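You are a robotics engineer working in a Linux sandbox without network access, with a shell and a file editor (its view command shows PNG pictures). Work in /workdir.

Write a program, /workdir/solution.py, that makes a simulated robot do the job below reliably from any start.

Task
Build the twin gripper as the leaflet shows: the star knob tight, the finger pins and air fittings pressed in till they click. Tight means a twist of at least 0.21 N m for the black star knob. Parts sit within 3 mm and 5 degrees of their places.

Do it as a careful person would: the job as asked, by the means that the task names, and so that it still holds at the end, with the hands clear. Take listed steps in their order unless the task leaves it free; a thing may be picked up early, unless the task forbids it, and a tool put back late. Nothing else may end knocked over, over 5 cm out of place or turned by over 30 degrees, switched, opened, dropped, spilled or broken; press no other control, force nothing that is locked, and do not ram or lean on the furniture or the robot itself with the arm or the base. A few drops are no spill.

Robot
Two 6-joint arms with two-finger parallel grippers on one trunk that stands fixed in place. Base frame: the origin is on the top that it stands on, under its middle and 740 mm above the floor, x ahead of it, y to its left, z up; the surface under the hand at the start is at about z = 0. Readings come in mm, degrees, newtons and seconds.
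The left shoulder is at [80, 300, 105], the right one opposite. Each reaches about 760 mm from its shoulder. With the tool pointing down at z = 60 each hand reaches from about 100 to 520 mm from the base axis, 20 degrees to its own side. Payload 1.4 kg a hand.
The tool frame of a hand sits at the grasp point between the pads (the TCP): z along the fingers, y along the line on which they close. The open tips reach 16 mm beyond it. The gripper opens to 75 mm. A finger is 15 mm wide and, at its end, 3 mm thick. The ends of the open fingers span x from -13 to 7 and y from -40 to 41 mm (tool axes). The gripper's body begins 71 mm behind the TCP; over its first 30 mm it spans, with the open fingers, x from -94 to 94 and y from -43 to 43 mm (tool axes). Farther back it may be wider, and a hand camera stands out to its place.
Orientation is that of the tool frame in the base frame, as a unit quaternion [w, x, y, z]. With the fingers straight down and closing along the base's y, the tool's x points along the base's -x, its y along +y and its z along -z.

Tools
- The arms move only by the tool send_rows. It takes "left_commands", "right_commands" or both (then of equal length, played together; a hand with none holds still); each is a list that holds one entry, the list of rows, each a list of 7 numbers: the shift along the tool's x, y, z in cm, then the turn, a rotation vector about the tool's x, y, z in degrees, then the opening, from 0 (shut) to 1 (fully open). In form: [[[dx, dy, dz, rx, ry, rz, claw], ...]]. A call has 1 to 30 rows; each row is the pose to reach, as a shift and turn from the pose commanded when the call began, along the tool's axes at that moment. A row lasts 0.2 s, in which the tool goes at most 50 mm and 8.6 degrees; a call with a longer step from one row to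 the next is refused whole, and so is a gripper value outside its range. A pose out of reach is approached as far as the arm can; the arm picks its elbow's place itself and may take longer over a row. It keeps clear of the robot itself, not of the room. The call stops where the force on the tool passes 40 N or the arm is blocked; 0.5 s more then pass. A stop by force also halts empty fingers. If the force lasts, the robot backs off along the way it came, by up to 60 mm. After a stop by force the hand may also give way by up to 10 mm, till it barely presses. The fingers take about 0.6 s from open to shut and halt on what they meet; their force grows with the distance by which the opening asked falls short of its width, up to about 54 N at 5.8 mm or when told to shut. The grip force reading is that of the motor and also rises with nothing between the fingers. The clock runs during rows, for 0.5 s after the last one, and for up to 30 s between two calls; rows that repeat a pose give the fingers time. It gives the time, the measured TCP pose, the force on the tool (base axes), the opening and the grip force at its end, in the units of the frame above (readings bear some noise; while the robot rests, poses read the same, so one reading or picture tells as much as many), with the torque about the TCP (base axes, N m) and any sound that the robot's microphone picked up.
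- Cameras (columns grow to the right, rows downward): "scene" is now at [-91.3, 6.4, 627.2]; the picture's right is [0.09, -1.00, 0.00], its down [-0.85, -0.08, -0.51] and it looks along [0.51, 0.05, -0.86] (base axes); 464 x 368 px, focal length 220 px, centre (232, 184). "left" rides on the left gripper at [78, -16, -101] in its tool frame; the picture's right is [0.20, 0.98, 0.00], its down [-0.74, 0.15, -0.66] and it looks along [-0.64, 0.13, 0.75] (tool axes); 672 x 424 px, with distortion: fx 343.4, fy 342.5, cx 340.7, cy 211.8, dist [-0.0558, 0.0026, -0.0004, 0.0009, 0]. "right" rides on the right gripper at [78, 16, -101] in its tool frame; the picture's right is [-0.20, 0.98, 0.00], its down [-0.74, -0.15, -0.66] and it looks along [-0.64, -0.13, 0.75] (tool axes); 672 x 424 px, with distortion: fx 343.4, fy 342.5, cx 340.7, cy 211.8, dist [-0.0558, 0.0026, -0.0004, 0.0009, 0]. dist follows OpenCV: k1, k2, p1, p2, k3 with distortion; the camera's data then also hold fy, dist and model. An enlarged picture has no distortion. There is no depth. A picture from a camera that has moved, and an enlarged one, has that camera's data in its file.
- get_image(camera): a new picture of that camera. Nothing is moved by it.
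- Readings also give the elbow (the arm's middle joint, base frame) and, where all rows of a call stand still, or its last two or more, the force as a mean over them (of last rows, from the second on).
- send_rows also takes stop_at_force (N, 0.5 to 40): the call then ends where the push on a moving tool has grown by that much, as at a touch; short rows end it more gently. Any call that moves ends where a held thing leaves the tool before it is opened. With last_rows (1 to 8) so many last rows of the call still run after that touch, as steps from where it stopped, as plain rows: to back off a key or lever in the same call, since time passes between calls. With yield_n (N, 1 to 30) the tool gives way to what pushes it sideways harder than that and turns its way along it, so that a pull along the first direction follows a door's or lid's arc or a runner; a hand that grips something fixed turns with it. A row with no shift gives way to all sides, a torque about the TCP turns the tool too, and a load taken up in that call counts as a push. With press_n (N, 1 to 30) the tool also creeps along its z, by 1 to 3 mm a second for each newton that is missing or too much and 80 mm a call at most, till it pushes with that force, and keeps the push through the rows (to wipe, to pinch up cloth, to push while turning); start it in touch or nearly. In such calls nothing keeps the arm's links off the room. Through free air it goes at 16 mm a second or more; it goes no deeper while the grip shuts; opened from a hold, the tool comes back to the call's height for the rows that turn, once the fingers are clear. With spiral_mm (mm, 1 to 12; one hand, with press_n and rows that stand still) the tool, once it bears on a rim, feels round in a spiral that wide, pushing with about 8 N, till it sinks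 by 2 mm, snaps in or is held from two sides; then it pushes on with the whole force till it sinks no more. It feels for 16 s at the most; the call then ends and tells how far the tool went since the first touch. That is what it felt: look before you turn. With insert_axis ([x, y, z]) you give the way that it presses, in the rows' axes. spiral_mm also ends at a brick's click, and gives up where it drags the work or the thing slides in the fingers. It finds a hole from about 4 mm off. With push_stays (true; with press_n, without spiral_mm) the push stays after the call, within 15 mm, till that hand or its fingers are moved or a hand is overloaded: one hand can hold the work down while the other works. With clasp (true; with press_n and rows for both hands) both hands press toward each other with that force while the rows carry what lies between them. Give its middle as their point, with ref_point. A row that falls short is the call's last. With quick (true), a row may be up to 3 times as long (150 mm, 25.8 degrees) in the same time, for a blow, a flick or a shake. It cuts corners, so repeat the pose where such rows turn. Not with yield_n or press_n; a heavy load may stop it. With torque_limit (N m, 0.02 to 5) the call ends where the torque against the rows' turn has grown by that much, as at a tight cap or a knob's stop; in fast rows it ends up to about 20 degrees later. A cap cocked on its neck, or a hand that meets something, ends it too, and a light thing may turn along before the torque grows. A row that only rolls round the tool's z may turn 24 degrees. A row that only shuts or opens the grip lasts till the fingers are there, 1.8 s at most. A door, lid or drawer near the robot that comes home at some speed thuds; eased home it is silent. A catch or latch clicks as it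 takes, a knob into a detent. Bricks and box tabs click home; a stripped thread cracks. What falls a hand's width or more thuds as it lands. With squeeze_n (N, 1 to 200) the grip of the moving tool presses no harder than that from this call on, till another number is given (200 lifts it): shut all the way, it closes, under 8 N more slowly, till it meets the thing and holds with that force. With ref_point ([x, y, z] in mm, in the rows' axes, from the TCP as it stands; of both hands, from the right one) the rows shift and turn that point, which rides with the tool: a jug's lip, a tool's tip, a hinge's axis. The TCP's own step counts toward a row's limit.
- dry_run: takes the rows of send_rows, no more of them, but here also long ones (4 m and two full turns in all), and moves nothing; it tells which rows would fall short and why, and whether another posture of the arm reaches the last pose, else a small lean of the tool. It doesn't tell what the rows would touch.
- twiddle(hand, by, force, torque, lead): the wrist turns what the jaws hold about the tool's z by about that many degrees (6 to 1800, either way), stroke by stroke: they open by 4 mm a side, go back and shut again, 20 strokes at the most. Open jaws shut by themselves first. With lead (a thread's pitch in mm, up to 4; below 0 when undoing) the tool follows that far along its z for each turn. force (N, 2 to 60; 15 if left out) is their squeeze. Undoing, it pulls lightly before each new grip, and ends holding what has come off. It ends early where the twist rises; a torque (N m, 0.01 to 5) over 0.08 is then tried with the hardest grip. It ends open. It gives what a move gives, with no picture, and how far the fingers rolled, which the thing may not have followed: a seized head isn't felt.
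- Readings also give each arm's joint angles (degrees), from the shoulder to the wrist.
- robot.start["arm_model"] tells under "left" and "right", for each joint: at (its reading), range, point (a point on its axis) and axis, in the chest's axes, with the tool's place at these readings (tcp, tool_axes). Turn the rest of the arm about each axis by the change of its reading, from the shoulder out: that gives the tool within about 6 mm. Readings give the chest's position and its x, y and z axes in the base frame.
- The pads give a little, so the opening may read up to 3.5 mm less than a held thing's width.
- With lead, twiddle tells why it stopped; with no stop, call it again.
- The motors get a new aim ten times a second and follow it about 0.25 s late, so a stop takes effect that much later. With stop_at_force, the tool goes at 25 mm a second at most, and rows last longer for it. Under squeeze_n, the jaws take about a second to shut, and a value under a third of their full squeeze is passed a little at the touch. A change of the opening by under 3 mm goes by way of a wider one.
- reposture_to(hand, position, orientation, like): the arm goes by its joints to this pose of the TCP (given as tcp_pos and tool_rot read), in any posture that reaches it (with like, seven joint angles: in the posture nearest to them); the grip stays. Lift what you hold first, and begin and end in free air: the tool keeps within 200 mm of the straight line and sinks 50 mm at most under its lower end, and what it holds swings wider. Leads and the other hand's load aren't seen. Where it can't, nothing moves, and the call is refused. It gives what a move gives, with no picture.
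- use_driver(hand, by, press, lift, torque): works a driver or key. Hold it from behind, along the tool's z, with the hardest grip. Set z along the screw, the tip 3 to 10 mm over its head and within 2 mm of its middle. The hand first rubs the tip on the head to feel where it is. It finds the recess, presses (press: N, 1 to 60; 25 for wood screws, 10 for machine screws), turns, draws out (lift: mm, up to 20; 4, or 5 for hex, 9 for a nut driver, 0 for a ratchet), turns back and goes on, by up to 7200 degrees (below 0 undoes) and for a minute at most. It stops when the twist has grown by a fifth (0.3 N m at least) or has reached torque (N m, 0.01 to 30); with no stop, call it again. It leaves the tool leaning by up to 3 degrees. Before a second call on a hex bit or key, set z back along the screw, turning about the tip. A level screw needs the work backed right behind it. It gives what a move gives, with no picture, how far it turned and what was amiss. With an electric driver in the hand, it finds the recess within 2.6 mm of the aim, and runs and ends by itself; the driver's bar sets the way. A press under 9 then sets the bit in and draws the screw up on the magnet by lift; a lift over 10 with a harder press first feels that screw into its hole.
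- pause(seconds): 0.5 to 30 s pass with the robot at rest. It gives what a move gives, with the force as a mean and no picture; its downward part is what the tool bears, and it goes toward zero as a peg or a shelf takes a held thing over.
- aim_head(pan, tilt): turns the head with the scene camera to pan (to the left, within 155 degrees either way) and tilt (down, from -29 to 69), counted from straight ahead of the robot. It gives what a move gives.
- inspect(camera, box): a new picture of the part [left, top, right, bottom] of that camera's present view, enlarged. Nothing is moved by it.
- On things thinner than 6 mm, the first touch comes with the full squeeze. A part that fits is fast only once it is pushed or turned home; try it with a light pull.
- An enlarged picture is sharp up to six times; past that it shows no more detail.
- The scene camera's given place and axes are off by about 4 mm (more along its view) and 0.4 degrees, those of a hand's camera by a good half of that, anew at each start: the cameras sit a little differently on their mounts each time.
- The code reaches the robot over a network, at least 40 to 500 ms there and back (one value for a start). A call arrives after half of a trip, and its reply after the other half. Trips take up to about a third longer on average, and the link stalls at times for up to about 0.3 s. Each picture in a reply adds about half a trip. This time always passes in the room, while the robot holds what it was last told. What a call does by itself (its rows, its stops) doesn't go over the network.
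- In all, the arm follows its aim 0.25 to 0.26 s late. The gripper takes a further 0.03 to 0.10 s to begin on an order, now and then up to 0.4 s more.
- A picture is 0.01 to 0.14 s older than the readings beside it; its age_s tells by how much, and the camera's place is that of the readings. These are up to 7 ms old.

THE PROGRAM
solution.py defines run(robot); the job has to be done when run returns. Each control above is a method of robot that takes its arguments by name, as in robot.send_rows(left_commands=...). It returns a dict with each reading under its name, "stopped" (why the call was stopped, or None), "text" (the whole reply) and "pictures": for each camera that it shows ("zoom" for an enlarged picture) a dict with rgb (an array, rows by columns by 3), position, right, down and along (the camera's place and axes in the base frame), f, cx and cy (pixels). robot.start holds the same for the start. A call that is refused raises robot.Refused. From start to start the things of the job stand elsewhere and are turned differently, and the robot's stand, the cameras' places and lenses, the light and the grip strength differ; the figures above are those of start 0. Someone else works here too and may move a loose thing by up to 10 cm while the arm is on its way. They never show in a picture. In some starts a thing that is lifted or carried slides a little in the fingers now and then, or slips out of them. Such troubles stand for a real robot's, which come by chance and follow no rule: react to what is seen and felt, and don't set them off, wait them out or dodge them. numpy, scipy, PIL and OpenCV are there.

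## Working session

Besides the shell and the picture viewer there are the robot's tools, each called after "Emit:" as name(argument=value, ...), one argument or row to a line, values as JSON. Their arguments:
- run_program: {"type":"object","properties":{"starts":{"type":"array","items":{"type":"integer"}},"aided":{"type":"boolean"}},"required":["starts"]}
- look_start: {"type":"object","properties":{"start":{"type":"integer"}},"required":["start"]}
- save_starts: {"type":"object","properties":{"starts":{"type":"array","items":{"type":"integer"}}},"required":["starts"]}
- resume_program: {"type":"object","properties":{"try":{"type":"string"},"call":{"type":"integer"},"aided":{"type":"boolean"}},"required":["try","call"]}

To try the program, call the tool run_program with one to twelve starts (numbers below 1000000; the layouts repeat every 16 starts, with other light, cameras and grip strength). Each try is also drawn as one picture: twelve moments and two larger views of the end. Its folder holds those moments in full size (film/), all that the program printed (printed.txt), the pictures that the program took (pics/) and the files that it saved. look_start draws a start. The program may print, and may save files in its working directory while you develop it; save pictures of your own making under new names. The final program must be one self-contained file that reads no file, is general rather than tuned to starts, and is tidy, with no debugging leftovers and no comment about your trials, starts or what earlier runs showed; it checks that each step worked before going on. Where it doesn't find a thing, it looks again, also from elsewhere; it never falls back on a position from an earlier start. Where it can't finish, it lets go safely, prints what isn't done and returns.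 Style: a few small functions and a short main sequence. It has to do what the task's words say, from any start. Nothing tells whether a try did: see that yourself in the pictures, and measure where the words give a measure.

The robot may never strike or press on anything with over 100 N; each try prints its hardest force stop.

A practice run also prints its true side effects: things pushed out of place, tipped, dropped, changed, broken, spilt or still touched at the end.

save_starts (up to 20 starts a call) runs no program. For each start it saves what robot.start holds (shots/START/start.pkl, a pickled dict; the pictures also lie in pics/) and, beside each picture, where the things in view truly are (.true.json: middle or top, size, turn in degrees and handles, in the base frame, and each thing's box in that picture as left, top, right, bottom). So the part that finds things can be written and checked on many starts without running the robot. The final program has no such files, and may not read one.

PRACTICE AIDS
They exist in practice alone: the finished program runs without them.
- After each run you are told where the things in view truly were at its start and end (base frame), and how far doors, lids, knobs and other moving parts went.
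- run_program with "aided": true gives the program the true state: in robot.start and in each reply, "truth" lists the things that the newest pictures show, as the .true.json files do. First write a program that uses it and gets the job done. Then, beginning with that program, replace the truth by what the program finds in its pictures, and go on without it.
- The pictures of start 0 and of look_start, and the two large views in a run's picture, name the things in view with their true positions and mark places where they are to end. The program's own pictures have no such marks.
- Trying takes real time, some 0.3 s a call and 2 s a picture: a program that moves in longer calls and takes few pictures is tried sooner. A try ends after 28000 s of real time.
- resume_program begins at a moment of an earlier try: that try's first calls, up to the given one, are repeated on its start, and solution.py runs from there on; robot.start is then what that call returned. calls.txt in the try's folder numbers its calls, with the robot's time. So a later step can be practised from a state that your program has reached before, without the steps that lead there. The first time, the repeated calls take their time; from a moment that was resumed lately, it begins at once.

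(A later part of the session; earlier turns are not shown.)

```bash
cd /workdir; cat src/a_geo.py src/b_vis.py
```

```text
"""Builds the twin gripper on its fixture.

Things are found by fitting their shapes to the pictures. Lengths are in mm, angles in degrees
(joints in radians), and a pose is a 4 x 4 matrix in the base frame.
"""
from contextlib import suppress
from copy import copy
from dataclasses import dataclass, replace
from functools import cached_property, lru_cache
from itertools import cycle

import cv2
import numpy as np
from numpy.linalg import inv, norm
from scipy.optimize import least_squares
from scipy.spatial import ConvexHull, cKDTree
from scipy.spatial.transform import Rotation


class Trouble(Exception):
    """A step did not work out."""


# ---------------------------------------------------------------- poses

def pose(rotvec=(0, 0, 0), place=(0, 0, 0)):
    T = np.eye(4)
    T[:3, :3] = Rotation.from_rotvec(np.array(rotvec, float), degrees=True).as_matrix()
    T[:3, 3] = place
    return T


def shift(x=0, y=0, z=0):
    return pose(place=(x, y, z))


def turn(x=0, y=0, z=0):
    return pose((x, y, z))


def rotvec(T):
    return Rotation.from_matrix(T[..., :3, :3]).as_rotvec(degrees=True)


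def move(T, points):
    return points @ T[:3, :3].T + T[:3, 3]


def twist(T):
    return np.concatenate([rotvec(T), T[..., :3, 3]], -1)


def unit(v):
    return v / (norm(v, axis=-1, keepdims=True) + 1e-12)


def between(A, B, share):
    D = inv(A) @ B
    return A @ pose(share * rotvec(D), share * D[:3, 3])


def tilt(T):
    return np.degrees(np.arccos(np.clip(T[..., 2, 2], -1, 1)))


def lowest(points, T):
    return (T[..., 2, :3] @ points.T).min(-1) + T[..., 2, 3]


# ---------------------------------------------------------------- shapes

class Solid:
    """A convex piece: its corners, face planes, and edges with the normals of their two faces.

    A piece with rounded edges is given by its core, which the true surface wraps at the distance bevel.
    """

    def __init__(self, points, colour=None, bevel=0):
        self.points, self.colour, self.bevel = np.array(points, float), colour, bevel
        hull = ConvexHull(self.points)
        faces, self.triangles = hull.equations, self.points[hull.simplices]
        self.planes = faces[np.unique(faces.round(4), axis=0, return_index=True)[1]]
        self.edges = np.array([
            [*np.delete(self.triangles[i], k, 0), faces[i, :3], faces[j, :3]]
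            for i, near in enumerate(hull.neighbors) for k, j in enumerate(near)
            if i < j and faces[i, :3] @ faces[j, :3] < 0.9999])


def circle(r, z, at=(0, 0), n=32):
    a = np.arange(n) * 2 * np.pi / n
    r *= 1 + 3.3 / n ** 2
    return np.c_[at[0] + r * np.cos(a), at[1] + r * np.sin(a), np.full(n, z)]


def rod(r, z, colour=None, at=(0, 0), n=32, chamfer=0, bevel=0):
    r, low, high = r - bevel, z[0] + bevel, z[1] - bevel
    rings = [(r, low), (r, high - chamfer), (r - chamfer, high)]
    return Solid(np.vstack([circle(*ring, at, n) for ring in rings[:2 + (chamfer > 0)]]), colour, bevel)


def box(x, y, z, colour=None, cut=0, bevel=0):
    x, y, z = (np.sort((-s, s) if np.isscalar(s) else s) + (bevel, -bevel) for s in (x, y, z))
    return Solid([(a - np.sign(a) * u, b - np.sign(b) * v, c) for a in x for b in y for c in z
                  for u, v in {(0, cut), (cut, 0)}], colour, bevel)


def mark(points, normal=(0, 0, 1)):
    """A closed line drawn on a face, such as the rim of a hole."""
    return np.array([[points[i - 1], points[i], normal, normal] for i in range(len(points))], float)


class Shape:
    """Convex solids and marks on them."""

    def __init__(self, solids, marks=()):
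        self.solids, self.marks = list(solids), list(marks)
        self.edges = np.vstack([s.edges for s in self.solids] + self.marks)
        self.bevels = np.zeros(len(self.edges))
        self.bevels[:sum(len(s.edges) for s in self.solids)] = [s.bevel for s in self.solids for _ in s.edges]
        bend = (self.edges[:, 2] * self.edges[:, 3]).sum(1)
        self.sharp = (bend < 0.85) | (bend > 0.99999)
        self.corners = np.vstack([s.points for s in self.solids])
        self.middle = (self.corners.min(0) + self.corners.max(0)) / 2
        self.colours = sorted({s.colour for s in self.solids} - {None})

    @cached_property
    def skin(self):
        """Points all over the surface, some 3 mm apart, or more on large solids."""
        clouds = []
        for solid in self.solids:
            step, points = np.clip(np.ptp(solid.points, axis=0).max() / 25, 3, 9), []
            for a, b, c in solid.triangles:
                u, v = np.meshgrid(*(np.linspace(0, 1, int(1.2 * norm(p - a) / step) + 2) for p in (b, c)))
                inside = u + v <= 1.001
                points.append(a + np.outer(u[inside], b - a) + np.outer(v[inside], c - a))
            points = np.vstack(points)
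            clouds.append(points[np.unique(np.round(points / step), axis=0, return_index=True)[1]])
        return np.vstack(clouds)

    def hides(self, eye, points):
        """Tells for each point whether the shape is in the way of the eye."""
        hidden = np.zeros(len(points), bool)
        for solid in self.solids:
            normal, offset = solid.planes[:, :3].T, solid.planes[:, 3]
            if (eye @ normal + offset).max() > 0:
                slope = (eye - points) @ normal
                t = -(points @ normal + offset + 0.05) / np.where(abs(slope) < 1e-9, 1e-9, slope)
                hidden |= np.where(slope < 0, t, 0).max(1).clip(0) < np.where(slope >= 0, t, 1).min(1)
        return hidden

    def outline(self, eye, step):
        """Evenly spread points on the edges that the eye sees, and the edges' directions there."""
        p, q, a, b = self.edges.transpose(1, 0, 2)
        front_a, front_b = ((a * (eye - p)).sum(1) > 0), ((b * (eye - p)).sum(1) > 0)
        seen, across = (front_a != front_b) | (front_a & self.sharp), np.cross(q - p, p - eye)
        out = unit(np.where((front_a != front_b)[:, None], across * (across * (a + b)).sum(1)[:, None], a + b))
        p, along = (p + self.bevels[:, None] * out)[seen], (q - p)[seen]
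        ends = np.cumsum(norm(np.cross(along, unit(p - eye)), axis=1))
        at = np.arange(step / 2, ends[-1], step)
        i = np.searchsorted(ends, at)
        points = p[i] + ((ends[i] - at) / np.diff(ends, prepend=0)[i])[:, None] * along[i]
        free = ~self.hides(eye, points)
        return points[free], unit(along[i])[free]


def join(things):
    """One shape made of several (shape, pose) pairs."""
    solids = [Solid(move(T, s.points), s.colour, s.bevel) for shape, T in things for s in shape.solids]
    return Shape(solids, [m @ T[:3, :3].T + np.outer((1, 1, 0, 0), T[:3, 3]) for shape, T in things for m in shape.marks])


BOTH = (-1, 1)
OPEN = 75
FIXTURE = Shape(
    [box(50, 50, (0, 7.9), bevel=1.4), rod(55, (18, 32.2), n=64, bevel=1.1), box(21, 72.9, (31, 42), bevel=1.6),
     rod(6, (40, 50.1), bevel=0.4), rod(2.9, (48, 74.2), n=16, chamfer=1)]
    + [rod(2.97, (40, 50.9), at=(11 * a, 55 * b), n=16, chamfer=0.7) for a in BOTH for b in BOTH],
    [mark(circle(4.25, 32.2, (-37.1, 25 * s))) for s in BOTH]
    + [mark([(-44.5, -7.05, 32.2), (-44.5, 7.05, 32.2), (-37.1, 7.05, 32.2), (-37.1, -7.05, 32.2)])])
OVERHANG = Shape([rod(55, (0, 18)), box(21, 72.9, (0, 31))])
UNIT = Shape(
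    [box((10, 26), 15, (0, 12.1), 'blue', bevel=0.85), box(15, 20, (0, 40), 'blue', cut=1.5, bevel=0.9)]
    + [box(8.8, (2.65 * s, 19.3 * s), (38, 49.85), bevel=0.25) for s in BOTH],
    [mark(circle(3.93, 49.85, (0, 11 * s))) for s in BOTH]
    + [mark([(-15, y * s, z) for y, z in ((6.8, 3.3), (9.3, 3.3), (9.3, 36.7), (6.8, 36.7))], (-1, 0, 0))
       for s in BOTH])
BAR = Shape([box(39, 12, (0, 11), 'red', cut=1.4, bevel=1)], [mark(circle(3.73, 11)), mark(circle(3.73, 0), (0, 0, -1))])
KNOB = Shape(
    [rod(7.7, (0, 8.8), 'black'), rod(13.8, (8.8, 18.85), 'black')]
    + [rod(4.7, (8.8, 18.75), 'black', at, 16) for at in circle(10.4, 0, n=7)] + [rod(6.18, (19.9, 20), 'gold')],
    [mark(circle(3.27, 20))])
PIN = Shape([rod(3.5, (0, 10), bevel=0.5), rod(6.55, (8.8, 12.1), bevel=0.3),
             rod(6.5, (11, 37.05), 'orange', chamfer=1.2, bevel=0.55)])
FITTING = Shape([rod(4.1, (0, 10), 'brass', bevel=0.5), rod(7, (9.1, 25.6), 'brass'), rod(6.47, (27.1, 29.9), 'blue')],
                [mark(circle(2.94, 29.9))])
HOLDERS = [Shape([box(17.5, half, (0, 16), cut=3)], [mark(circle(4, 16, (0, y))) for y in holes])
           for half, holes in ((80, (-60, -20, 20, 60)), (45, (-22.5, 22.5)))]
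LEAFLET = Shape([Solid([(x + d, 210 * s, z) for x, z in ((0, 0), (152, 263)) for d in (0, 2) for s in BOTH])])
NEXT_DOOR = Shape([box((-85, 75), (-760, -382), (0, 42)), box((-100, 10), (495, 625), (0, 30))])    # from the fixture
POLE = Shape([rod(52, (0, 15), at=(6, 0)), Solid(np.vstack([circle(30, 0, (6, 0)), circle(27, 350, (-65, 0))]))])
FINGER_CUTS = ((14.5, -5.96, 5.73, 0, 2.93), (-13.09, -29.29, 6.37, 0.67, 7.4),    # z, far x, near x, inner y, outer y
               (-41.5, -53.08, 7.13, 2.15, 18.46))
OPEN_FINGERS = Shape(
    Solid([(x, s * (OPEN / 2 + y), z) for z, far, near, inner, outer in FINGER_CUTS[i:i + 2]
           for x, y in ((far, inner), (near, inner), (near, outer), (max(far, -9.25), outer))])
    for s in BOTH for i in (0, 1))
WRIST = Shape([box((-142, -70), 32, (-200, -130))])


@lru_cache(None)
def hand_shape(opening):
    """The room that the hand takes up, in the tool frame."""
    solids = [box((-94, 20), 45, (-105, -69)), box((-94, 102), 43, (-240, -104))]
    for s in BOTH:
        solids += [box((-93, 14), (s * opening / 2, s * (opening / 2 + 22)), (-71, -52)),
                   Solid([(x, s * (opening / 2 + y), z) for z, far, near, thick in ((14.5, -6, 5.7, 3), (-52, -70, 9, 21))
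                          for x in (far, near) for y in (0, thick)])]
    return Shape(solids)


@dataclass(eq=False)
class Kind:
    name: str
    shape: Shape
    period: float       # the turn about its axis after which it looks the same; 0 if it is round
    grips: list         # (pose of the pads' ends on it, width between the pads)
    seats: tuple        # its places on the fixture
    depth: float        # its height over the seat where it may first touch
    entered: float      # the height under which it has found its way in
    falls: tuple        # the turns about x and y by which it may fall over, after one about its axis
    plain: float = 0.45     # the share of its edges that a close picture has to show

    @cached_property
    def rests(self):
        """The ways in which it may rest on the table, upright first, with its middle over the origin."""
        return [shift(*-move(R, self.shape.middle)[:2], max(s.bevel - lowest(s.points, R) for s in self.shape.solids)) @ R
                for R in (turn(x, y) @ turn(z=z) for x, y, z in ((0, 0, 0), *self.falls))]

    @cached_property
    def turns(self):
        """The turns about its axis that make no difference to how it is held or seated."""
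        return [turn(z=a) for a in (ROUND if self.period < 90 else range(0, 360, self.period))]


def grips(angles, height, width, tip=0):
    return [(shift(z=height) @ turn(x=tip) @ turn(z=a), width) for a in angles]


ROUND = range(0, 360, 15)
UNITS = Kind('gripper unit', UNIT, 360, grips((90, 270), 23, 30) + grips((0, 180), 34, 40),
             tuple(shift(0, 55 * s, 42) @ turn(z=-90 * s) for s in BOTH), 9, 5,
             ((90, 0, 0), (-90, 0, 0), (0, -90, 0), (0, 111, 0), (0, 180, 0)))
BARS = Kind('clamp bar', BAR, 180, grips((0, 180), 6.5, 23.9) + grips((0, 180), 5.5, 11, 90),
            (shift(z=54) @ turn(z=90),), 28, 16, ((90, 0, 0),))
KNOBS = Kind('star knob', KNOB, 360 / 7, grips(ROUND, 10.5, 30.5), (shift(z=65),), 9.5, 8.5,
             ((0, -45, 0), (0, -45, 17), (0, -45, 34), (0, -90, 0), (0, -90, 26), (0, 180, 0)), 0.34)
PINS = Kind('finger pin', PIN, 0, grips(ROUND, 23, 12.9),
            tuple(shift(11 * a, 55 * b, 83) for a in BOTH for b in BOTH), 10, 12, ((0, 90, 0), (0, 180, 0)))
FITTINGS = Kind('air fitting', FITTING, 0, grips(ROUND, 20, 14),
                tuple(shift(-37.1, 25 * s, 23) for s in BOTH), 10, 12, ((0, 90, 0), (0, 180, 0)))
KINDS = UNITS, BARS, KNOBS, PINS, FITTINGS


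# ---------------------------------------------------------------- pictures

COLOURS = dict(red=(-15, 8, 0.3, 2), orange=(8, 27, 0.3, 2), blue=(205, 250, 0.28, 2),    # hue and strength ranges
               brass=(27, 52, 0.22, 0.74), gold=(22, 78, 0.17, 0.74))


class View:
    """An undistorted picture with its camera's pose; blockers are (shape, pose) pairs that may hide things."""

    def __init__(self, picture, camera=None, blockers=()):
        self.rgb, self.f = picture['rgb'], picture['f']
        self.centre = np.array([picture['cx'], picture['cy']]) - 0.5
        self.size = np.array(self.rgb.shape[1::-1])
        self.camera = camera_pose(picture) if camera is None else camera
        self.eye, self.blockers = self.camera[:3, 3], list(blockers)
        self.smooth = cv2.GaussianBlur(self.rgb.astype(np.float32), (0, 0), 0.7)

    def pixel(self, points):
        p = (points - self.eye) @ self.camera[:3, :3]
        return p[..., :2] / p[..., 2:].clip(1) * self.f + self.centre

    def ray(self, pixel):
        return self.camera[:3, :3] @ np.r_[(pixel - self.centre) / self.f, 1]

    def ground(self, pixel, height):
        ray = self.ray(pixel)
        return self.eye + ray * (height - self.eye[2]) / min(ray[2], -0.01)

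    def sees(self, points, blockers=()):
        u = self.pixel(points)
        free = (u > 5).all(1) & (u < self.size - 7).all(1)
        for shape, T in [*self.blockers, *blockers]:
            free[free] = ~shape.hides(move(inv(T), self.eye), move(inv(T), points[free]))
        return free

    def outline(self, shape, T, blockers=(), spacing=4):
        """Points on the shape's visible edges, their pixels, and the edges' normals in the picture."""
        eye = move(inv(T), self.eye)
        points, along = shape.outline(eye, spacing * norm(eye) / self.f)
        points, ahead = move(T, points), move(T, points + 0.1 * along)
        free = self.sees(points, blockers)
        u = self.pixel(points[free])
        return points[free], u, unit(self.pixel(ahead[free]) - u) @ [[0, 1], [-1, 0]]

    @cached_property
    def edge_maps(self):
        """How much each place looks like an edge, for twelve directions, at half size."""
        grey = cv2.GaussianBlur(np.sqrt(self.smooth + 10), (0, 0), 1.2)
        gx, gy = (cv2.Sobel(grey, cv2.CV_32F, *d, scale=1 / 8) for d in ((1, 0), (0, 1)))
        xx, xy, yy = ((a * b).mean(2) for a, b in ((gx, gx), (gx, gy), (gy, gy)))
        maps = []
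        for a in np.arange(12) * np.pi / 6:
            m = cv2.blur((xx - yy) * np.cos(a) + 2 * xy * np.sin(a) - (xx + yy) / 2, (3, 3))
            m = np.sqrt(m.clip(0)).astype(np.float32)
            m = cv2.resize(m / (m + 0.05), None, fx=0.5, fy=0.5, interpolation=cv2.INTER_AREA)
            m = cv2.GaussianBlur(m, (0, 0), 0.8)
            maps.append(m - cv2.blur(m, (15, 15)))
        return np.array(maps)

    @cached_property
    def colours(self):
        """How much each pixel has of each of the parts' colours, with the table taken for grey."""
        balanced = self.smooth / np.median(self.smooth[self.smooth.max(2) > 0.7 * self.smooth.mean()], 0)
        hue, strength, light = cv2.split(cv2.cvtColor(balanced.astype(np.float32), cv2.COLOR_RGB2HSV))
        masks = {name: np.clip(0.5 + np.minimum(strength - pale, vivid - strength) / 0.1, 0, 1)
                 * ((hue - low) % 360 < high - low) for name, (low, high, pale, vivid) in COLOURS.items()}
        masks['black'] = np.clip((0.8 - light) / 0.3, 0, 1) * np.clip((0.6 - strength) / 0.2, 0, 1)
        return masks


def camera_pose(picture):
    axes = np.array([picture['right'], picture['down'], picture['along']]).T
    return pose(Rotation.from_matrix(axes).as_rotvec(degrees=True), picture['position'])


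def slide(view, shape, T, reach, blockers=()):
    """Slides the shape's outline over the picture; gives the best score and the pixel shift for it."""
    _, u, normal = view.outline(shape, T, blockers, 5)
    r = int(reach / 2)
    bins = np.round(np.arctan2(normal[:, 1], normal[:, 0]) * 12 / np.pi).astype(int) % 12
    height, width = view.edge_maps.shape[1:]
    score = np.zeros((2 * r + 1, 2 * r + 1), np.float32)
    for (x, y), k in zip(np.round((u - 0.5) / 2).astype(int), bins):
        x0, x1, y0, y1 = max(x - r, 0), min(x + r + 1, width), max(y - r, 0), min(y + r + 1, height)
        score[y0 - y + r:y1 - y + r, x0 - x + r:x1 - x + r] += view.edge_maps[k, y0:y1, x0:x1]
    y, x = np.unravel_index(score.argmax(), score.shape)
    return score.max() / (len(u) + 30), 2.0 * np.array([x - r, y - r])


def nearest_edges(view, u, normal, spread):
    """Offsets along the normals to the picture's nearest strong edges, and a weight for each."""
    steps = np.arange(-int(2.5 * spread + 2), int(2.5 * spread + 2) + 1)
    rays = u[:, None] + steps[None, :, None] * normal[:, None]
    side = (normal @ [[0, 1], [-1, 0]])[:, None]
    profile = sum(cv2.remap(view.smooth, (rays + a * side).astype(np.float32), None, cv2.INTER_LINEAR,
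                            borderMode=cv2.BORDER_REPLICATE) for a in range(-2, 3)) / 5
    slope = np.sqrt(((profile[:, 2:] - profile[:, :-2]) ** 2).mean(2)) / 2
    a, b, c, steps = slope[:, :-2], slope[:, 1:-1], slope[:, 2:], steps[2:-2]
    score = np.where((b >= a) & (b > c), b / (b + 3) * np.exp(-0.5 * (steps / spread) ** 2), 0)
    best = np.arange(len(u)), score.argmax(1)
    a, b, c = a[best], b[best], c[best]
    offset = steps[best[1]] + np.clip(0.5 * (a - c) / (a - 2 * b + c - 1e-6), -0.5, 0.5)
    return offset, np.where(score[best] > 0, (b / (b + 3)) ** 2, 0)


def fit(views, shape, T, doubt, frame=None, start=None, blockers=(), rough=1.5):
    """Fits the shape's edges to the pictures; gives its pose and the share of its edges that were found.

    doubt tells how far the pose T may be off: three turns and three shifts, in the given frame.
    The search begins at start, which may be off by rough mm.
    """
    frame = shift(*move(T, shape.middle)) if frame is None else frame
    held, prior = inv(frame) @ T, np.diag(0.5 / np.square(doubt))
    T = T if start is None else start
    x = twist(inv(frame) @ T @ inv(held))
    for share in (1, 0.7, 0.5, 0.3, 0.2, 0.1, 0, 0):
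        matches = []
        for view in views:
            points, u, normal = view.outline(shape, T, blockers)
            spread = 1 + share * np.clip(rough * view.f / norm(frame[:3, 3] - view.eye), 2.5, 12)
            if len(u) > 12:
                offset, weight = nearest_edges(view, u, normal, spread)
                matches.append((view, move(inv(T), points), u + normal * offset[:, None], normal, weight, spread))
        if not matches:
            return T, 0
        for _ in range(3):
            H, b, found = prior, -prior @ x, []
            for view, points, goal, normal, weight, spread in matches:
                p = move(inv(view.camera) @ T, points)
                miss = ((goal - view.pixel(move(T, points))) * normal).sum(1)
                g = np.c_[normal, -(normal * p[:, :2]).sum(1) / p[:, 2]] * view.f / p[:, 2:]
                g = g @ view.camera[:3, :3].T @ (frame @ pose(x[:3]))[:3, :3]
                J = np.c_[np.radians(np.cross(move(held, points), g)), g]
                w = weight / (1 + (miss / (0.7 * spread)) ** 2) ** 2
                H, b = H + J.T @ (J * w[:, None]), b + J.T @ (w * miss)
                found += list((abs(miss) < 1.2) & (weight > 0.1))
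            x += np.linalg.solve(H, b)
            T = frame @ pose(x[:3], x[3:]) @ held
    return T, np.mean(found)


def track(views, shape, T, doubt, reach, frame=None, turns=((0, 0, 0),), blockers=(), rough=1.5):
    """Like fit, for a shape that may be off by reach mm and by one of the turns."""
    view, frame = views[0], shift(*move(T, shape.middle)) if frame is None else frame
    guesses = []
    for angles in turns:
        U = frame @ pose(angles) @ inv(frame) @ T
        middle = move(U, shape.middle)
        score, step = slide(view, shape, U, reach * view.f / norm(middle - view.eye), blockers)
        ray = unit(view.ray(view.pixel(middle) + step))
        guesses.append((score, shift(*view.eye + ray * norm(middle - view.eye) - middle) @ U))
    starts = [T] + [U for _, U in sorted(guesses, key=lambda g: -g[0])[:2]]
    return max((fit(views, shape, T, doubt, frame, U, blockers, rough) for U in starts), key=lambda f: f[1])


def scan(view, shape, guesses, reach):
    """The best (score, pose) by its edges for a shape that stands within reach pixels of a guess."""
    results = []
    for T in guesses:
        score, step = slide(view, shape, T, reach)
        middle = move(T, shape.middle)
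        results.append((score, shift(*view.ground(view.pixel(middle) + step, middle[2]) - middle) @ T))
    fits = [fit([view], shape, T, (0.5, 0.5, 10, 10, 10, 6))[0] for _, T in sorted(results, key=lambda r: -r[0])[:4]]
    return max(((slide(view, shape, T, 0)[0], T) for T in fits), key=lambda f: f[0])


def likeness(view, shape, T, reach=0):
    """Matches the shape's colours with the picture; gives the best score and the pose shifted to it."""
    middle = move(T, shape.middle)
    scale = 1.2 * norm(middle - view.eye) / view.f
    u = view.pixel(move(T, shape.corners))
    corner, size = u.min(0) - 5 / scale, (np.ptp(u, axis=0) * scale + 11).clip(1, 250).astype(int)

    def paint(canvas, solid, at, value):
        hull = cv2.convexHull(((view.pixel(move(at, solid.points)) - corner) * scale).astype(np.float32))
        cv2.fillConvexPoly(canvas, (hull * 16).clip(-3e5, 3e5).astype(np.int32), value, shift=4)

    known = cv2.warpAffine(np.ones(view.rgb.shape[:2], np.uint8), np.c_[np.eye(2) * scale, -corner * scale], size)
    for other, at in view.blockers:
        for solid in other.solids:
            p = move(inv(view.camera) @ at, solid.points)
            if p[:, 2].min() > 5 and norm(p.mean(0)) < norm(middle - view.eye):
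                paint(known, solid, at, 0)
    labels = np.zeros_like(known)
    for i in np.argsort([-norm(move(T, solid.points.mean(0)) - view.eye) for solid in shape.solids]):
        paint(labels, shape.solids[i], T, int(i) + 1)
    known[np.isin(labels, [i + 1 for i, s in enumerate(shape.solids) if not s.colour])] = 0
    around, scores = cv2.dilate(labels, np.ones((9, 9))) > 0, []
    crop = np.c_[np.eye(2) * scale, reach - corner * scale]
    for colour in shape.colours:
        whole = np.isin(labels, [i + 1 for i, s in enumerate(shape.solids) if s.colour == colour])
        inside, outside = known * (cv2.erode(whole.astype(np.uint8), np.ones((2, 2))) > 0), known * (around & ~whole)
        template = inside / max(inside.sum(), 0.3 * whole.sum(), 1) - outside / max(outside.sum(), 1)
        seen = cv2.warpAffine(view.colours[colour], crop, tuple(int(s) + 2 * reach for s in size))
        scores.append((whole.sum(), cv2.matchTemplate(seen, template.astype(np.float32), cv2.TM_CCORR)))
    scores = [score for area, score in scores if area >= 0.04 * max(area for area, _ in scores)]
    score = (np.mean(scores, 0) + np.min(scores, 0)) / 2
    y, x = np.unravel_index(score.argmax(), score.shape)
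    step = (np.array([x, y]) - reach) / scale
    return score.max(), shift(*view.ground(view.pixel(middle) + step, middle[2]) - middle) @ T


def candidates(view, kind, rest, pixel):
    """The likeliest few poses for a part that shows at the pixel and rests in a given way."""
    shape, period = kind.shape, kind.period if abs(rest[2, 2]) > 0.9 else 360
    place, chosen = shift(*view.ground(pixel, move(rest, shape.middle)[2])[:2]), []
    guesses = [likeness(view, shape, place @ turn(z=a) @ rest, 26)
               for a in np.linspace(0, period, int(period / 12) or 1, endpoint=False)]
    reach = 6 * view.f / norm(place[:3, 3] - view.eye)
    guesses = [(score + 1.5 * slide(view, shape, T, reach)[0], T) for score, T in guesses if score > 0.35]
    for _, T in sorted(guesses, key=lambda g: -g[0]):
        if all(norm(rotvec(inv(U) @ T)) > 0.06 * period for U in chosen):
            chosen.append(T)
    return chosen[:3]


def recognise(view, kind, pixel):
    """The best (score, pose) for a part of this kind that shows at the pixel, upright or fallen over."""
    results = [(0, None)]
    for rest in kind.rests:
        for T in candidates(view, kind, rest, pixel):
            T, found = track([view], kind.shape, T, (0.7, 0.7, 10, 5, 5, 2), 7)
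            results.append((0.55 * likeness(view, kind.shape, T, 1)[0] + 0.45 * found - 0.04 * (tilt(rest) > 1), T))
        if max(score for score, _ in results) > 0.84:
            break
    return max(results, key=lambda r: r[0])


def detect(view, kind, wanted):
    """All (score, pose) of loose parts of this kind in the picture whose places are wanted."""
    shape, results = kind.shape, []
    for colour in shape.colours:
        mask = cv2.morphologyEx((view.colours[colour] > 0.6).astype(np.uint8), cv2.MORPH_OPEN, np.ones((2, 2)))
        _, _, stats, centres = cv2.connectedComponentsWithStats(mask)
        for area, pixel in zip(stats[1:, cv2.CC_STAT_AREA], centres[1:]):
            spot = view.ground(pixel, shape.middle[2])
            size = area * (norm(spot - view.eye) / view.f) ** 2 / np.ptp(shape.corners, axis=0).prod() ** (2 / 3)
            fresh = all(score < 0.7 or norm(spot - move(T, shape.middle)) > 15 for score, T in results)
            if 0.05 < size < 7 and fresh and wanted(spot) and view.sees(spot[None])[0]:
                results.append(recognise(view, kind, pixel))
    return [r for r in results if r[0] > 0.4]
```

```bash
cd /workdir; cat src/c_arm.py src/d_plan.py
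```

```text
# ---------------------------------------------------------------- arms

JOINTS = [0, 1, 3, 4, 5, 6]
STIFFNESS = np.array([80, 80, 80, 10, 10, 10])     # of the joints, in N m to the radian


def enlarge(robot, camera, box):
    return robot.inspect(camera=camera, box=[float(b) for b in box])['pictures']['zoom']


class Arm:
    """An arm and its camera. Its poses and joint angles are true ones: readings are corrected for its errors."""

    def __init__(self, robot, side):
        self.robot, self.side, self.reading = robot, side, robot.start
        self.sign = 1 if side == 'left' else -1
        model, chest = robot.start['arm_model'][side], np.array(robot.start['chest axes']).T
        self.zero, self.limits = (np.radians(np.array(model[key])[JOINTS]) for key in ('at', 'range'))
        self.points = np.array(model['point'])[JOINTS] @ chest.T + robot.start['chest position']
        self.axes = unit(np.array(model['axis'])[JOINTS] @ chest.T)
        self.tool = pose(Rotation.from_matrix(chest @ np.array(model['tool_axes']).T).as_rotvec(degrees=True),
                         chest @ model['tcp'] + robot.start['chest position'])
        self.base = np.r_[self.points[0, :2], 0]
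        self.offsets, self.stand, self.lens = np.zeros(6), np.eye(4), np.eye(4)
        self.picture = robot.start['pictures'][side]
        self.mount = inv(self.read_pose()) @ camera_pose(self.picture)
        self.opening, self.load, self.grip, self.clicked = OPEN, None, None, False

    def chain(self, q):
        """Tool poses for joint angles, and the twists of the joints at the tool."""
        T, points, axes = np.broadcast_to(np.eye(4), q.shape[:-1] + (4, 4)), [], []
        for point, axis, angle in zip(self.points, self.axes, (q - self.zero).T):
            points.append(T[..., :3, :3] @ point + T[..., :3, 3])
            axes.append(T[..., :3, :3] @ axis)
            K = np.zeros((4, 4))
            K[:3] = np.c_[np.cross(np.eye(3), axis), np.cross(point, axis)]
            T = T @ (np.eye(4) + np.multiply.outer(np.sin(angle), K) + np.multiply.outer(1 - np.cos(angle), K @ K))
        T, points, axes = T @ self.tool, np.stack(points, -2), np.stack(axes, -2)
        return T, np.concatenate([np.degrees(axes), np.cross(axes, T[..., None, :3, 3] - points)], -1)

    def forward(self, q):
        return self.stand @ self.chain(q)[0]

    def wrist(self, q):
        """The wrist's frame: that of the tool, were the last two joints in their middles."""
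        return self.forward(q * (1, 1, 1, 1, 0, 0) + (0, 0, 0, 0, np.pi / 2, 0))

    def inverse(self, goals):
        """Joint angles for tool poses, and the degrees left to the nearest joint limit (negative: out of reach)."""
        goals = inv(self.stand) @ np.reshape(goals, (-1, 4, 4))
        q, weight = np.tile(np.radians([0, 20, 90, 70, 90, 0]), (len(goals), 1)), np.array([3, 3, 3, 1, 1, 1])
        q[:, 0] = np.arctan2(*(goals[:, :3, 3] - 150 * goals[:, :3, 2] - self.base).T[1::-1]) * self.axes[0, 2]
        for _ in range(25):
            T, J = self.chain(q)
            miss = weight * np.c_[rotvec(goals @ inv(T)), goals[:, :3, 3] - T[:, :3, 3]]
            J = J * weight
            step = np.linalg.solve(J @ J.transpose(0, 2, 1) + 30 * np.eye(6), J @ miss[..., None])[..., 0]
            q = q + step / np.maximum(1, abs(step).max(1) / 0.5)[:, None]
            if abs(miss).max() < 0.02:
                break
        q = (q + np.pi) % (2 * np.pi) - np.pi
        margin = np.degrees(np.minimum(q - self.limits[:, 0], self.limits[:, 1] - q) - abs(self.offsets)).min(1)
        return q, np.where(abs(miss).max(1) < 0.5, np.minimum(margin, np.degrees(q[:, 2]) - 20), -1)

    def reach(self, goals):
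        """Joint angles for tool poses; where the joints' ranges forbid one, its place counts more than its turn."""
        goals = np.reshape(goals, (-1, 4, 4))
        q, margin = self.inverse(goals)
        low, high = self.limits.T + self.offsets + np.radians([[2, 2, 18, 2, 2, 2], [-2] * 6])
        for i in np.flatnonzero(margin < 0):
            def miss(x):
                T = self.forward(x)
                return np.r_[0.3 * rotvec(goals[i] @ inv(T)), goals[i, :3, 3] - T[:3, 3]]

            q[i] = least_squares(miss, q[i].clip(low, high), bounds=(low, high)).x
        return q

    def read(self, name):
        return self.reading[f'{self.side}_{name}']

    def read_pose(self):
        w, *xyz = self.read('tool_rot')
        return pose(Rotation.from_quat([*xyz, w]).as_rotvec(degrees=True), self.read('tcp_pos'))

    def joints(self):
        return np.radians(np.array(self.read('joint angles'))[JOINTS]) + self.offsets

    def correction(self, q):
        """Takes a tool pose as it is read, near the joint angles q, to the true one."""
        return self.forward(q) @ inv(self.chain(q - self.offsets)[0])

    def pose(self):
        return self.correction(self.joints()) @ self.read_pose()

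    def hand(self):
        """The hand and what it holds, as (shape, pose in the tool frame) pairs."""
        hand = [(hand_shape(round(self.read('grip_width'))), np.eye(4))]
        return hand + ([(self.load.kind.shape, self.grip)] if self.load else [])

    def stance(self, outward, radius, height, lean):
        """A tool pose at an angle outward from straight ahead of the shoulder."""
        return shift(*self.base) @ turn(z=self.sign * outward) @ shift(radius, 0, height) @ turn(y=180 - lean)

    def rows(self, path):
        steps = twist(inv(self.read_pose()) @ self.chain(np.array(path) - self.offsets)[0])
        return [[*map(float, s[3:] / 10), *map(float, s[:3]), self.opening / OPEN] for s in steps]

    def send(self, rows, **options):
        if norm(rows[0][:3]) > 4.5 or norm(rows[0][3:6]) > 8:
            rows = [[value / 2 for value in rows[0][:6]] + rows[0][6:]] + rows
        self.reading = self.robot.send_rows(**{f'{self.side}_commands': [rows]}, **options)
        self.clicked |= 'snap' in self.reading.get('heard', '')
        stopped = self.reading['stopped']
        if stopped and (not options or 'left the tool' in stopped):
            raise Trouble(stopped.partition(';')[0])

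    def allows(self, T):
        """Asks the robot whether the hand may come down to a pose, and a little beyond, and stay clear of its body."""
        near = [shift(5 * a, 5 * b, -4) @ T for a in BOTH for b in BOTH]
        home, *down = self.reach([self.stance(0, 260, 190, 20), shift(z=50) @ T, *near])
        rows = self.rows([(self.joints() + home) / 2, home, (home + down[0]) / 2, *down])
        text = self.robot.dry_run(**{f'{self.side}_commands': [rows]})['text']
        note('dry', T[:3, 3], text[:400])  # dev
        return not set('45678') & set(text.partition('fall short')[2].partition('(')[0])

    def still(self, count=1):
        return [[0, 0, 0, 0, 0, 0, self.opening / OPEN]] * count

    def set_opening(self, opening):
        if opening != self.opening:
            self.opening = float(min(opening, OPEN))
            self.send(self.still(2))

    def follow(self, corners, speed=30):
        """Goes through the joint angles at speed mm a row, and slowly at both ends."""
        corners = np.array([self.joints(), *corners])
        dense = np.vstack([np.linspace(a, b, 30) for a, b in zip(corners, corners[1:])])
        T = self.forward(dense)
        steps = twist(inv(T[:-1]) @ T[1:])
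        way = np.cumsum(np.r_[0, np.maximum(norm(steps[:, :3], axis=1) / 6, norm(steps[:, 3:], axis=1) / speed)])
        times = np.linspace(0, way[-1] + 2, int(way[-1]) + 4)[1:]
        done = way[-1] * np.interp(times, [0, 1, 2, way[-1] + 2], [0, 0.2, 1, way[-1] + 1]) / (way[-1] + 1)
        path = np.array([np.interp(done, way, q) for q in dense.T]).T
        for part in np.array_split(path, -(-len(path) // 24)):
            self.send(self.rows(part))

    def nudge(self, goal, speed=8):
        """Goes straight to a pose nearby; gives the way by which the tool stays behind."""
        now = self.pose()
        step = twist(inv(now) @ goal)
        count = int(max(norm(step[:3]) / 3, norm(step[3:]) / speed)) + 1
        q = self.reach([between(now, goal, (i + 1) / count) for i in range(count)])
        for part in np.array_split(q, -(-count // 24)):
            self.send(self.rows(part))
        return self.forward(q[-1])[:3, 3] - self.pose()[:3, 3]

    def settle(self, goal, within, point=np.zeros(3), tries=10):
        """Corrects the joints' sag and friction till a point of the tool is within so many mm of its goal."""
        lag = 0
        for _ in range(tries):
            now = self.pose()
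            miss = move(goal, point) - move(now, point)
            note('settle', miss, rotvec(goal @ inv(now)), lag)  # dev
            if norm(miss * (1, 1, 0.6)) < within and norm(rotvec(inv(now) @ goal)) < 1.5 * within:
                return
            lag = lag + self.nudge(between(now, goal, 1 if norm(miss) > 4 else 0.8))
            if norm(lag) > 16:
                raise Trouble(f'the {self.side} hand is held back')

    def approach(self, goal, within, point):
        """Like settle, but every try comes from above and from one side, which takes up the play in all joints."""
        for count in range(7):
            now = self.pose()
            miss = move(goal, point) - move(now, point)
            note('approach', miss, rotvec(goal @ inv(now)))  # dev
            if count and norm(miss * (1, 1, 0.45)) < within and norm(rotvec(inv(now) @ goal)) < 2 * within:
                return
            if norm(miss) > 12 or norm(rotvec(inv(now) @ goal)) > 5:
                self.nudge(shift(z=4) @ goal)
            aim = between(self.pose(), goal, 0.75 if count and norm(miss) < 2 else 1)
            q, raised = self.reach([aim, shift(z=10) @ aim])
            way = np.where(abs(raised - q) > 0.004, np.sign(raised - q), 1) * np.maximum(abs(raised - q), 0.013)
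            self.send(self.rows([q + share * way for share in (1, 1, 0.6, 0.3, 0.1, 0)]))

    def lower(self):
        """Goes down till the tool bears on something with a few newtons, and eases that off again."""
        lag = 0
        for _ in range(22):
            lag -= self.nudge(shift(z=-2) @ self.pose(), 1.2)[2]
            if lag > 4.5:
                break
        self.nudge(shift(z=lag - 2) @ self.pose())

    def push(self, force, point, way):
        """Takes the tool down by so many mm and presses a point of it down for a moment, allowing for the joints' give."""
        T, q = self.pose(), self.joints()
        J = self.chain(q)[1]
        give = -force * (J[:, 3:] + np.cross(np.radians(J[:, :3]), T[:3, :3] @ point))[:, 2] / 1000 / STIFFNESS
        down, rows = self.reach(shift(z=-way) @ T)[0] - q, np.arange(1, 19)
        path = q + np.outer(np.interp(rows, (0, 6), (0, 1)), down) + np.outer(np.interp(rows, (0, 9, 12, 18), (0, 1, 1, 0)), give)
        self.send(self.rows(path.clip(*self.limits.T + self.offsets)))
        short = way - (T - self.pose())[2, 3]
        if short > 3 and not self.clicked:
            self.nudge(shift(z=short - 2) @ self.pose())

    def look(self, points=None, blockers=()):
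        """A picture from the hand camera, enlarged round the points if some are given."""
        lens, tool = self.picture, self.pose()
        size = np.array(lens['rgb'].shape[1::-1])
        low, high = 0 * size, size
        if points is not None:
            p = move(inv(tool @ self.mount @ self.lens), points)
            u = p[:, :2] / p[:, 2:].clip(1) * lens['f'] + (lens['cx'], lens['cy'])
            half = size / 2 * np.clip(((np.ptp(u, axis=0) + 50) / size).max(), 0.25, 1)
            middle = np.clip((u.min(0) + u.max(0)) / 2, half, size - half)
            low, high = middle - half, middle + half
        picture = enlarge(self.robot, self.side, [*low, *high])
        camera = self.correction(self.joints()) @ camera_pose(picture) @ self.lens
        view = View(picture, camera, blockers)
        view.tool = camera @ inv(self.mount @ self.lens)
        return view


# ---------------------------------------------------------------- the bench

@dataclass(eq=False)
class Part:
    kind: Kind
    pose: np.ndarray
    score: float = 1

    @property
    def middle(self):
        return move(self.pose, self.kind.shape.middle)

    def matches(self, parts):
        return [p for p in parts if p.kind is self.kind and norm(p.middle - self.middle) < 20]

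    def put(self, T):
        """Takes a new pose, in that one of its look-alike turns which is nearest to the old one."""
        if self.kind is BARS and T[:3, 2] @ self.pose[:3, 2] < -0.5:
            T = T @ shift(z=11) @ turn(x=180)
        D, period = inv(T) @ self.pose, self.kind.period
        angle = np.degrees(np.arctan2(D[1, 0] - D[0, 1], D[0, 0] + D[1, 1]))
        self.pose = T @ turn(z=(round(angle / period) * period if period else angle) * (tilt(D) < 25))


class Bench:
    """What is known to stand on the table, and the arms that work there."""

    def __init__(self, robot):
        self.robot, self.arms = robot, [Arm(robot, 'left'), Arm(robot, 'right')]
        self.fixture, self.scene_error = None, np.eye(4)
        self.furniture = [(POLE, np.eye(4))]
        self.loose, self.built, self.tight = [], {}, False
        self.tried, self.vain = [], []      # tool poses of the grasps so far; sightings that came to nothing
        self.overview, self.pans = None, cycle((0, 20, -20))

    def assembly(self, but=None):
        return [(FIXTURE, self.fixture)] + [(p.kind.shape, p.pose) for p in self.built.values() if p is not but]

    def fixed(self, but=None):
        return self.furniture + (self.assembly(but) if self.fixture is not None else [])

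    def things(self, but=None):
        return self.fixed(but) + [(p.kind.shape, p.pose) for p in self.loose if p is not but]

    def room(self, but=None):
        """The surfaces that a hand from above has to keep clear of."""
        things = self.things(but) + [(OVERHANG, self.fixture)] * (self.fixture is not None)
        return cKDTree(np.vstack([move(T, shape.skin) for shape, T in things]) * STRETCH)

    def free_seats(self, kind):
        return [i for i in range(len(kind.seats)) if (kind, i) not in self.built]

    def missing(self, kind):
        held = [arm.load for arm in self.arms if arm.load]
        return len(self.free_seats(kind)) - sum(p.kind is kind for p in self.loose + held)

    def forget(self, part):
        self.loose.remove(part)
        self.vain.append(part)

    def ahead(self, kind):
        """The bench as it will be when the last part of this kind has its turn."""
        later, done = copy(self), KINDS[:KINDS.index(kind) + 1]
        later.loose = [p for p in self.loose if p.kind not in done]
        later.built = {(k, i): Part(k, self.fixture @ T) for k in done[:-1] for i, T in enumerate(k.seats)} | self.built
        return later

    def update(self, views, near=None):
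        """Brings the loose parts up to date with the pictures, everywhere or near a place."""
        def wanted(spot):
            return -20 < spot[0] < 620 if near is None else norm(spot - near) < 160

        for kind in filter(self.free_seats, KINDS):
            known, parts = [p for p in self.loose if p.kind is kind], []
            found = [Part(kind, T, score) for view in views for score, T in detect(view, kind, wanted)]
            for new in found:
                new.score -= 0.2 * len(new.matches(self.vain))
            for new in sorted(found, key=lambda p: -p.score):
                apart = all(norm(new.middle - p.middle) > 0.7 * np.ptp(kind.shape.corners[:, 0]) + 3 for p in parts)
                if apart and new.score > (0.5 if new.matches(known) else 0.58):
                    old = next((p for p in new.matches(known) if p not in parts), new)
                    old.put(new.pose)
                    old.score = new.score
                    parts.append(old)
            self.vain += [p for p in known if p not in parts and any(is_gone(view, p) for view in views)]
            unseen = [p for p in known if p not in parts + self.vain]
            parts = sorted(parts + unseen, key=lambda p: 0.15 * (p in unseen) - p.score)
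            self.loose = [p for p in self.loose if p not in known] + parts[:self.missing(kind) + len(known)]
        note('loose', '; '.join('%s %.0f,%.0f,%.0f s%.2f t%.0f' % (p.kind.name[-4:], *p.middle, p.score, tilt(p.pose)) for p in self.loose))  # dev


def is_gone(view, part):
    in_view = norm(part.middle - view.eye) < 330 and view.sees(move(part.pose, part.kind.shape.corners)).mean() > 0.8
    return in_view and likeness(view, part.kind.shape, part.pose, 8)[0] < 0.15


# ---------------------------------------------------------------- planning

STRETCH = (1, 1, 2)     # heights are surer than places, so gaps in height count double
REST = 35, 230, 190, 20
LEANS = [a for a in range(-180, 180, 5) if a % 10 == 0 or abs(a) > 30]
RELAY = 30              # the cost of setting a part down to take it anew


def gaps(room, points, poses, most=30):
    """For each tool pose, the gap between the tool's points and the room, and their least height."""
    placed = points @ poses[:, :3, :3].transpose(0, 2, 1) + poses[:, None, :3, 3]
    return room.query(placed * STRETCH, distance_upper_bound=most)[0].min(1).clip(0, most), placed[..., 2].min(1)


def above(arm, T, height, pull):
    """Joint angles for the tool raised to a height and pulled in, but not too close to its shoulder."""
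    out = (T[:3, 3] - arm.base) * (1, 1, 0)
    place = arm.base + unit(out) * max(norm(out) - pull, 210) + (0, 0, max(height, T[2, 3]))
    return arm.reach(pose(rotvec(T), place) if height else T)[0]


def travel(arm, bench, goal):
    """Takes the hand to a pose by a way that stays clear of all things, and high over any that were moved."""
    start, (end,), room = arm.pose(), arm.reach(goal), bench.room()
    points = np.vstack([move(T, shape.skin[::3]) for shape, T in arm.hand()])
    ways = []
    for height, pull in [(0, 0), (110, 0), (150, 0), (180, 0), (150, 60), (190, 60), (190, 130), (220, 200)]:
        corners = [arm.joints(), above(arm, start, height, pull), above(arm, goal, height, pull), end]
        path = np.vstack([np.linspace(a, b, n) for a, b, n in zip(corners, corners[1:], (8, 24, 8))])
        poses = arm.forward(path)
        gap, low = gaps(room, points, poses)
        gap = np.minimum.reduce([gap, gaps(room, WRIST.skin[::3], arm.wrist(path))[0], low - 45, 3 * (138 - np.degrees(path[:, 2]))])
        wanted = np.minimum.reduce([gap[i] + 0.3 * norm(poses[:, :3, 3] - poses[i, :3, 3], axis=1) for i in (0, -1)])
        ways.append(((gap - np.minimum(wanted, 28)).min(), corners))
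        if ways[-1][0] > -2:
            break
    spare, corners = max(ways, key=lambda w: w[0])
    note('travel', arm.side, goal[:3, 3], len(ways), spare)  # dev
    if spare < -15:
        raise Trouble(f'the {arm.side} arm has no free way')
    arm.follow(corners[1:])


def rest(arm, bench):
    """Takes the hand to where it is in nobody's way."""
    if norm(twist(inv(arm.pose()) @ arm.stance(*REST))) > 30:
        travel(arm, bench, arm.stance(*REST))


def is_level(tools, opening):
    """Tells for tool poses whether the fingers point down, close level and stay above the table."""
    return (tilt(tools) > 108) & (abs(tools[:, 2, 1]) < 0.2) & (lowest(hand_shape(round(opening)).corners, tools) > -1)


def rate(arm, room, tools, opening, rise, least=3):
    """A cost for working at each tool pose and coming down to it from rise mm; infinite where that won't do."""
    q, margin = arm.inverse(np.concatenate([tools, shift(z=rise) @ tools]))
    margin, elbow, cost = margin.reshape(2, -1).min(0), np.degrees(q[:len(tools), 2]), np.full(len(tools), np.inf)
    able = np.flatnonzero((margin > least) & (elbow < 139) & is_level(tools, opening))
    if len(able):
        gap = np.minimum(gaps(room, hand_shape(round(opening)).skin, tools[able], 16)[0],
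                         gaps(room, WRIST.skin, arm.wrist(q[able]), 21)[0] - 5)
        cramp = (elbow[able] - 125).clip(0) / 6, (abs(np.degrees(q[able, 0])) - 70).clip(0) / 8
        ease = 3 * np.exp(-margin[able] / 5) + 0.3 * q[able, 5] ** 2 + np.square(cramp).sum(0)
        cost[able] = np.where(gap > least, ease + ((180 - tilt(tools[able])) / 25) ** 2 + 12 * np.exp(-gap / 3), np.inf)
    return cost


@dataclass
class Grasp:
    arm: Arm
    part: Part
    tool: np.ndarray    # in the part's frame
    width: float
    style: tuple        # grasps of one style differ only by a look-alike turn of the part
    cost: float = 0

    @property
    def goal(self):
        """The tool's pose, with the fingertips kept off the table."""
        T = self.part.pose @ self.tool
        return shift(z=max(0, 2.5 - lowest(hand_shape(round(self.width)).corners, T))) @ T


def grasps(arm, part):
    """The grasps that suit the way in which the part rests."""
    every = []
    for i, (pads, width) in enumerate(part.kind.grips):
        tools = pads @ np.array([turn(y=180 - lean) for lean in LEANS]) @ shift(z=-11.5)
        every += [Grasp(arm, part, tool, width, (arm.side, lean, width, i * (part.kind.period == 360)), (width > 35) / 2)
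                  for tool, lean, level in zip(tools, LEANS, is_level(part.pose @ tools, width)) if level]
    return every


def shade(bench, part, camera, raised):
    """A cost for the share of a part that other things hide from the camera, with both raised by so much."""
    points = move(shift(z=raised) @ part.pose, part.kind.shape.corners[::5])
    eye, hidden = camera[:3, 3] + (0, 0, raised), np.zeros(len(points), bool)
    for shape, T in bench.things(but=part):
        if norm(T[:3, 3] - part.middle) < 150:
            hidden |= shape.hides(move(inv(T), eye), move(inv(T), points))
    return 8 * hidden.mean() + 60 * hidden.mean() ** 2


def rated_grasps(bench, part, spare, rise, raised):
    """The grasps that the arms can reach with so much spare opening, with their costs."""
    room, options = bench.room(but=part), []
    for arm in bench.arms:
        every = grasps(arm, part)
        for width in {g.width for g in every}:
            some = [g for g in every if g.width == width]
            costs = rate(arm, room, np.array([g.goal for g in some]), width + spare, rise)
            options += [replace(g, cost=g.cost + cost + shade(bench, part, g.goal @ arm.mount, raised))
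                        for g, cost in zip(some, costs) if cost < np.inf]
    return options


def pick_options(bench, part):
    """The grasps for picking the part; those that were tried before cost more."""
    tried = [T for T in bench.tried if norm(T[:3, 3] - part.middle) < 50]
    return [replace(g, cost=g.cost + 4 * sum(norm(twist(inv(T) @ g.goal)) < 22 for T in tried))
            for g in rated_grasps(bench, part, 13, 45, 0)]


def can_screw(grasp):
    return grasp.style[1] == 0 and grasp.arm.inverse(shift(z=12) @ grasp.goal)[1][0] > 7


def onward_costs(bench, kind, index):
    """For each style of grasp, the cost of seating such a part, or else of setting it down as upright as may be."""
    offers = [(RELAY + tilt(T) / 6 + ((180 - tilt(g.goal)) / 25) ** 2, g.style)
              for T in kind.rests for arm in bench.arms for g in grasps(arm, Part(kind, T))]
    seated = rated_grasps(bench, Part(kind, bench.fixture @ kind.seats[index]), 7, kind.depth + 12, kind.depth + 7)
    offers += [(g.cost, g.style) for g in seated if (can_screw(g) if kind is KNOBS else g.style[1] <= 40)]
    return {style: cost for cost, style in sorted(offers, reverse=True)}


def best_grasp(options, onward=None):
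    """The cheapest grasp that the robot allows, with its cost, counting the onward cost of its style."""
    costs = [g.cost + (0 if onward is None else onward.get(g.style, np.inf)) for g in options]
    ranked = [(costs[i], options[i]) for i in np.argsort(costs)[:40] if costs[i] < np.inf]
    return next(((cost, g) for cost, g in ranked if g.arm.allows(g.goal)), (np.inf, None))


def choose(bench, kind):
    """The next grasp and the seat that it is for; no seat if a part has to be set down in a better way first."""
    parts = [p for p in bench.loose if p.kind is kind]
    if not parts:
        bench.vain.clear()
        raise Trouble(f'no {kind.name} was found')
    options, plans = [pick_options(bench, p) for p in parts], []
    for index in sorted(bench.free_seats(kind), key=lambda i: -kind.seats[i][0, 3]):
        onward = onward_costs(bench, kind, index)
        plans = sorted((plan for plan in (best_grasp(some, onward) for some in options) if plan[1]), key=lambda p: -p[0])
        for _, grasp in plans:
            if onward[grasp.style] < RELAY:
                return grasp, index
    if plans:
        return plans[-1][1], None
    for part in sorted(bench.loose, key=lambda p: norm(p.middle - parts[0].middle)):
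        grasp = norm(part.middle - parts[0].middle) < 110 and best_grasp(pick_options(bench, part))[1]
        if grasp:
            return grasp, None
    bench.forget(min(parts, key=lambda p: p.score))
    raise Trouble(f'the {kind.name} cannot be reached')


def free_spot(arm, bench):
    """A pose on the table from where the held part can best be taken to its seat later, or else where it came from."""
    kind, opening = arm.load.kind, arm.read('grip_width') + 8
    room, later = bench.room(), bench.ahead(kind)
    onward = onward_costs(later, kind, later.free_seats(kind)[0])
    places = np.array([(x, y, 0) for x in range(120, 440, 45) for y in range(-150, 340, 45)
                       if np.hypot(x - 60, abs(y) - 300) > 190])
    clear = np.minimum(*(r.query(places)[0] for r in (room, later.room()))) - kind.shape.corners[:, 0].max()
    places = places[clear >= min(28, np.median(clear))]
    rests = np.array([T @ R for T in kind.rests for R in (kind.turns if abs(T[2, 2]) < 0.9 else kind.turns[:1])])
    rests = rests[is_level(rests @ inv(arm.grip), opening)]
    poses = np.array([shift(*place) @ turn(z=a) @ T for place in places for a in ROUND for T in rests]).reshape(-1, 4, 4)
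    costs, spots = rate(arm, room, poses @ inv(arm.grip), opening, 40) if len(poses) else np.zeros(0), []
    for i in np.argsort(costs + tilt(poses) / 6 + np.random.default_rng(0).uniform(0, 5, len(poses)))[:18]:
        if costs[i] < np.inf and arm.allows(poses[i] @ inv(arm.grip)):
            spots.append((costs[i] + min(best_grasp(pick_options(later, Part(kind, poses[i])), onward)[0], 90), poses[i]))
    note('spots', ['%.1f %.0f,%.0f t%.0f' % (c, *T[:2, 3], tilt(T)) for c, T in spots])  # dev
    return min(spots, key=lambda spot: spot[0])[1] if spots else bench.tried[-1] @ arm.grip
```

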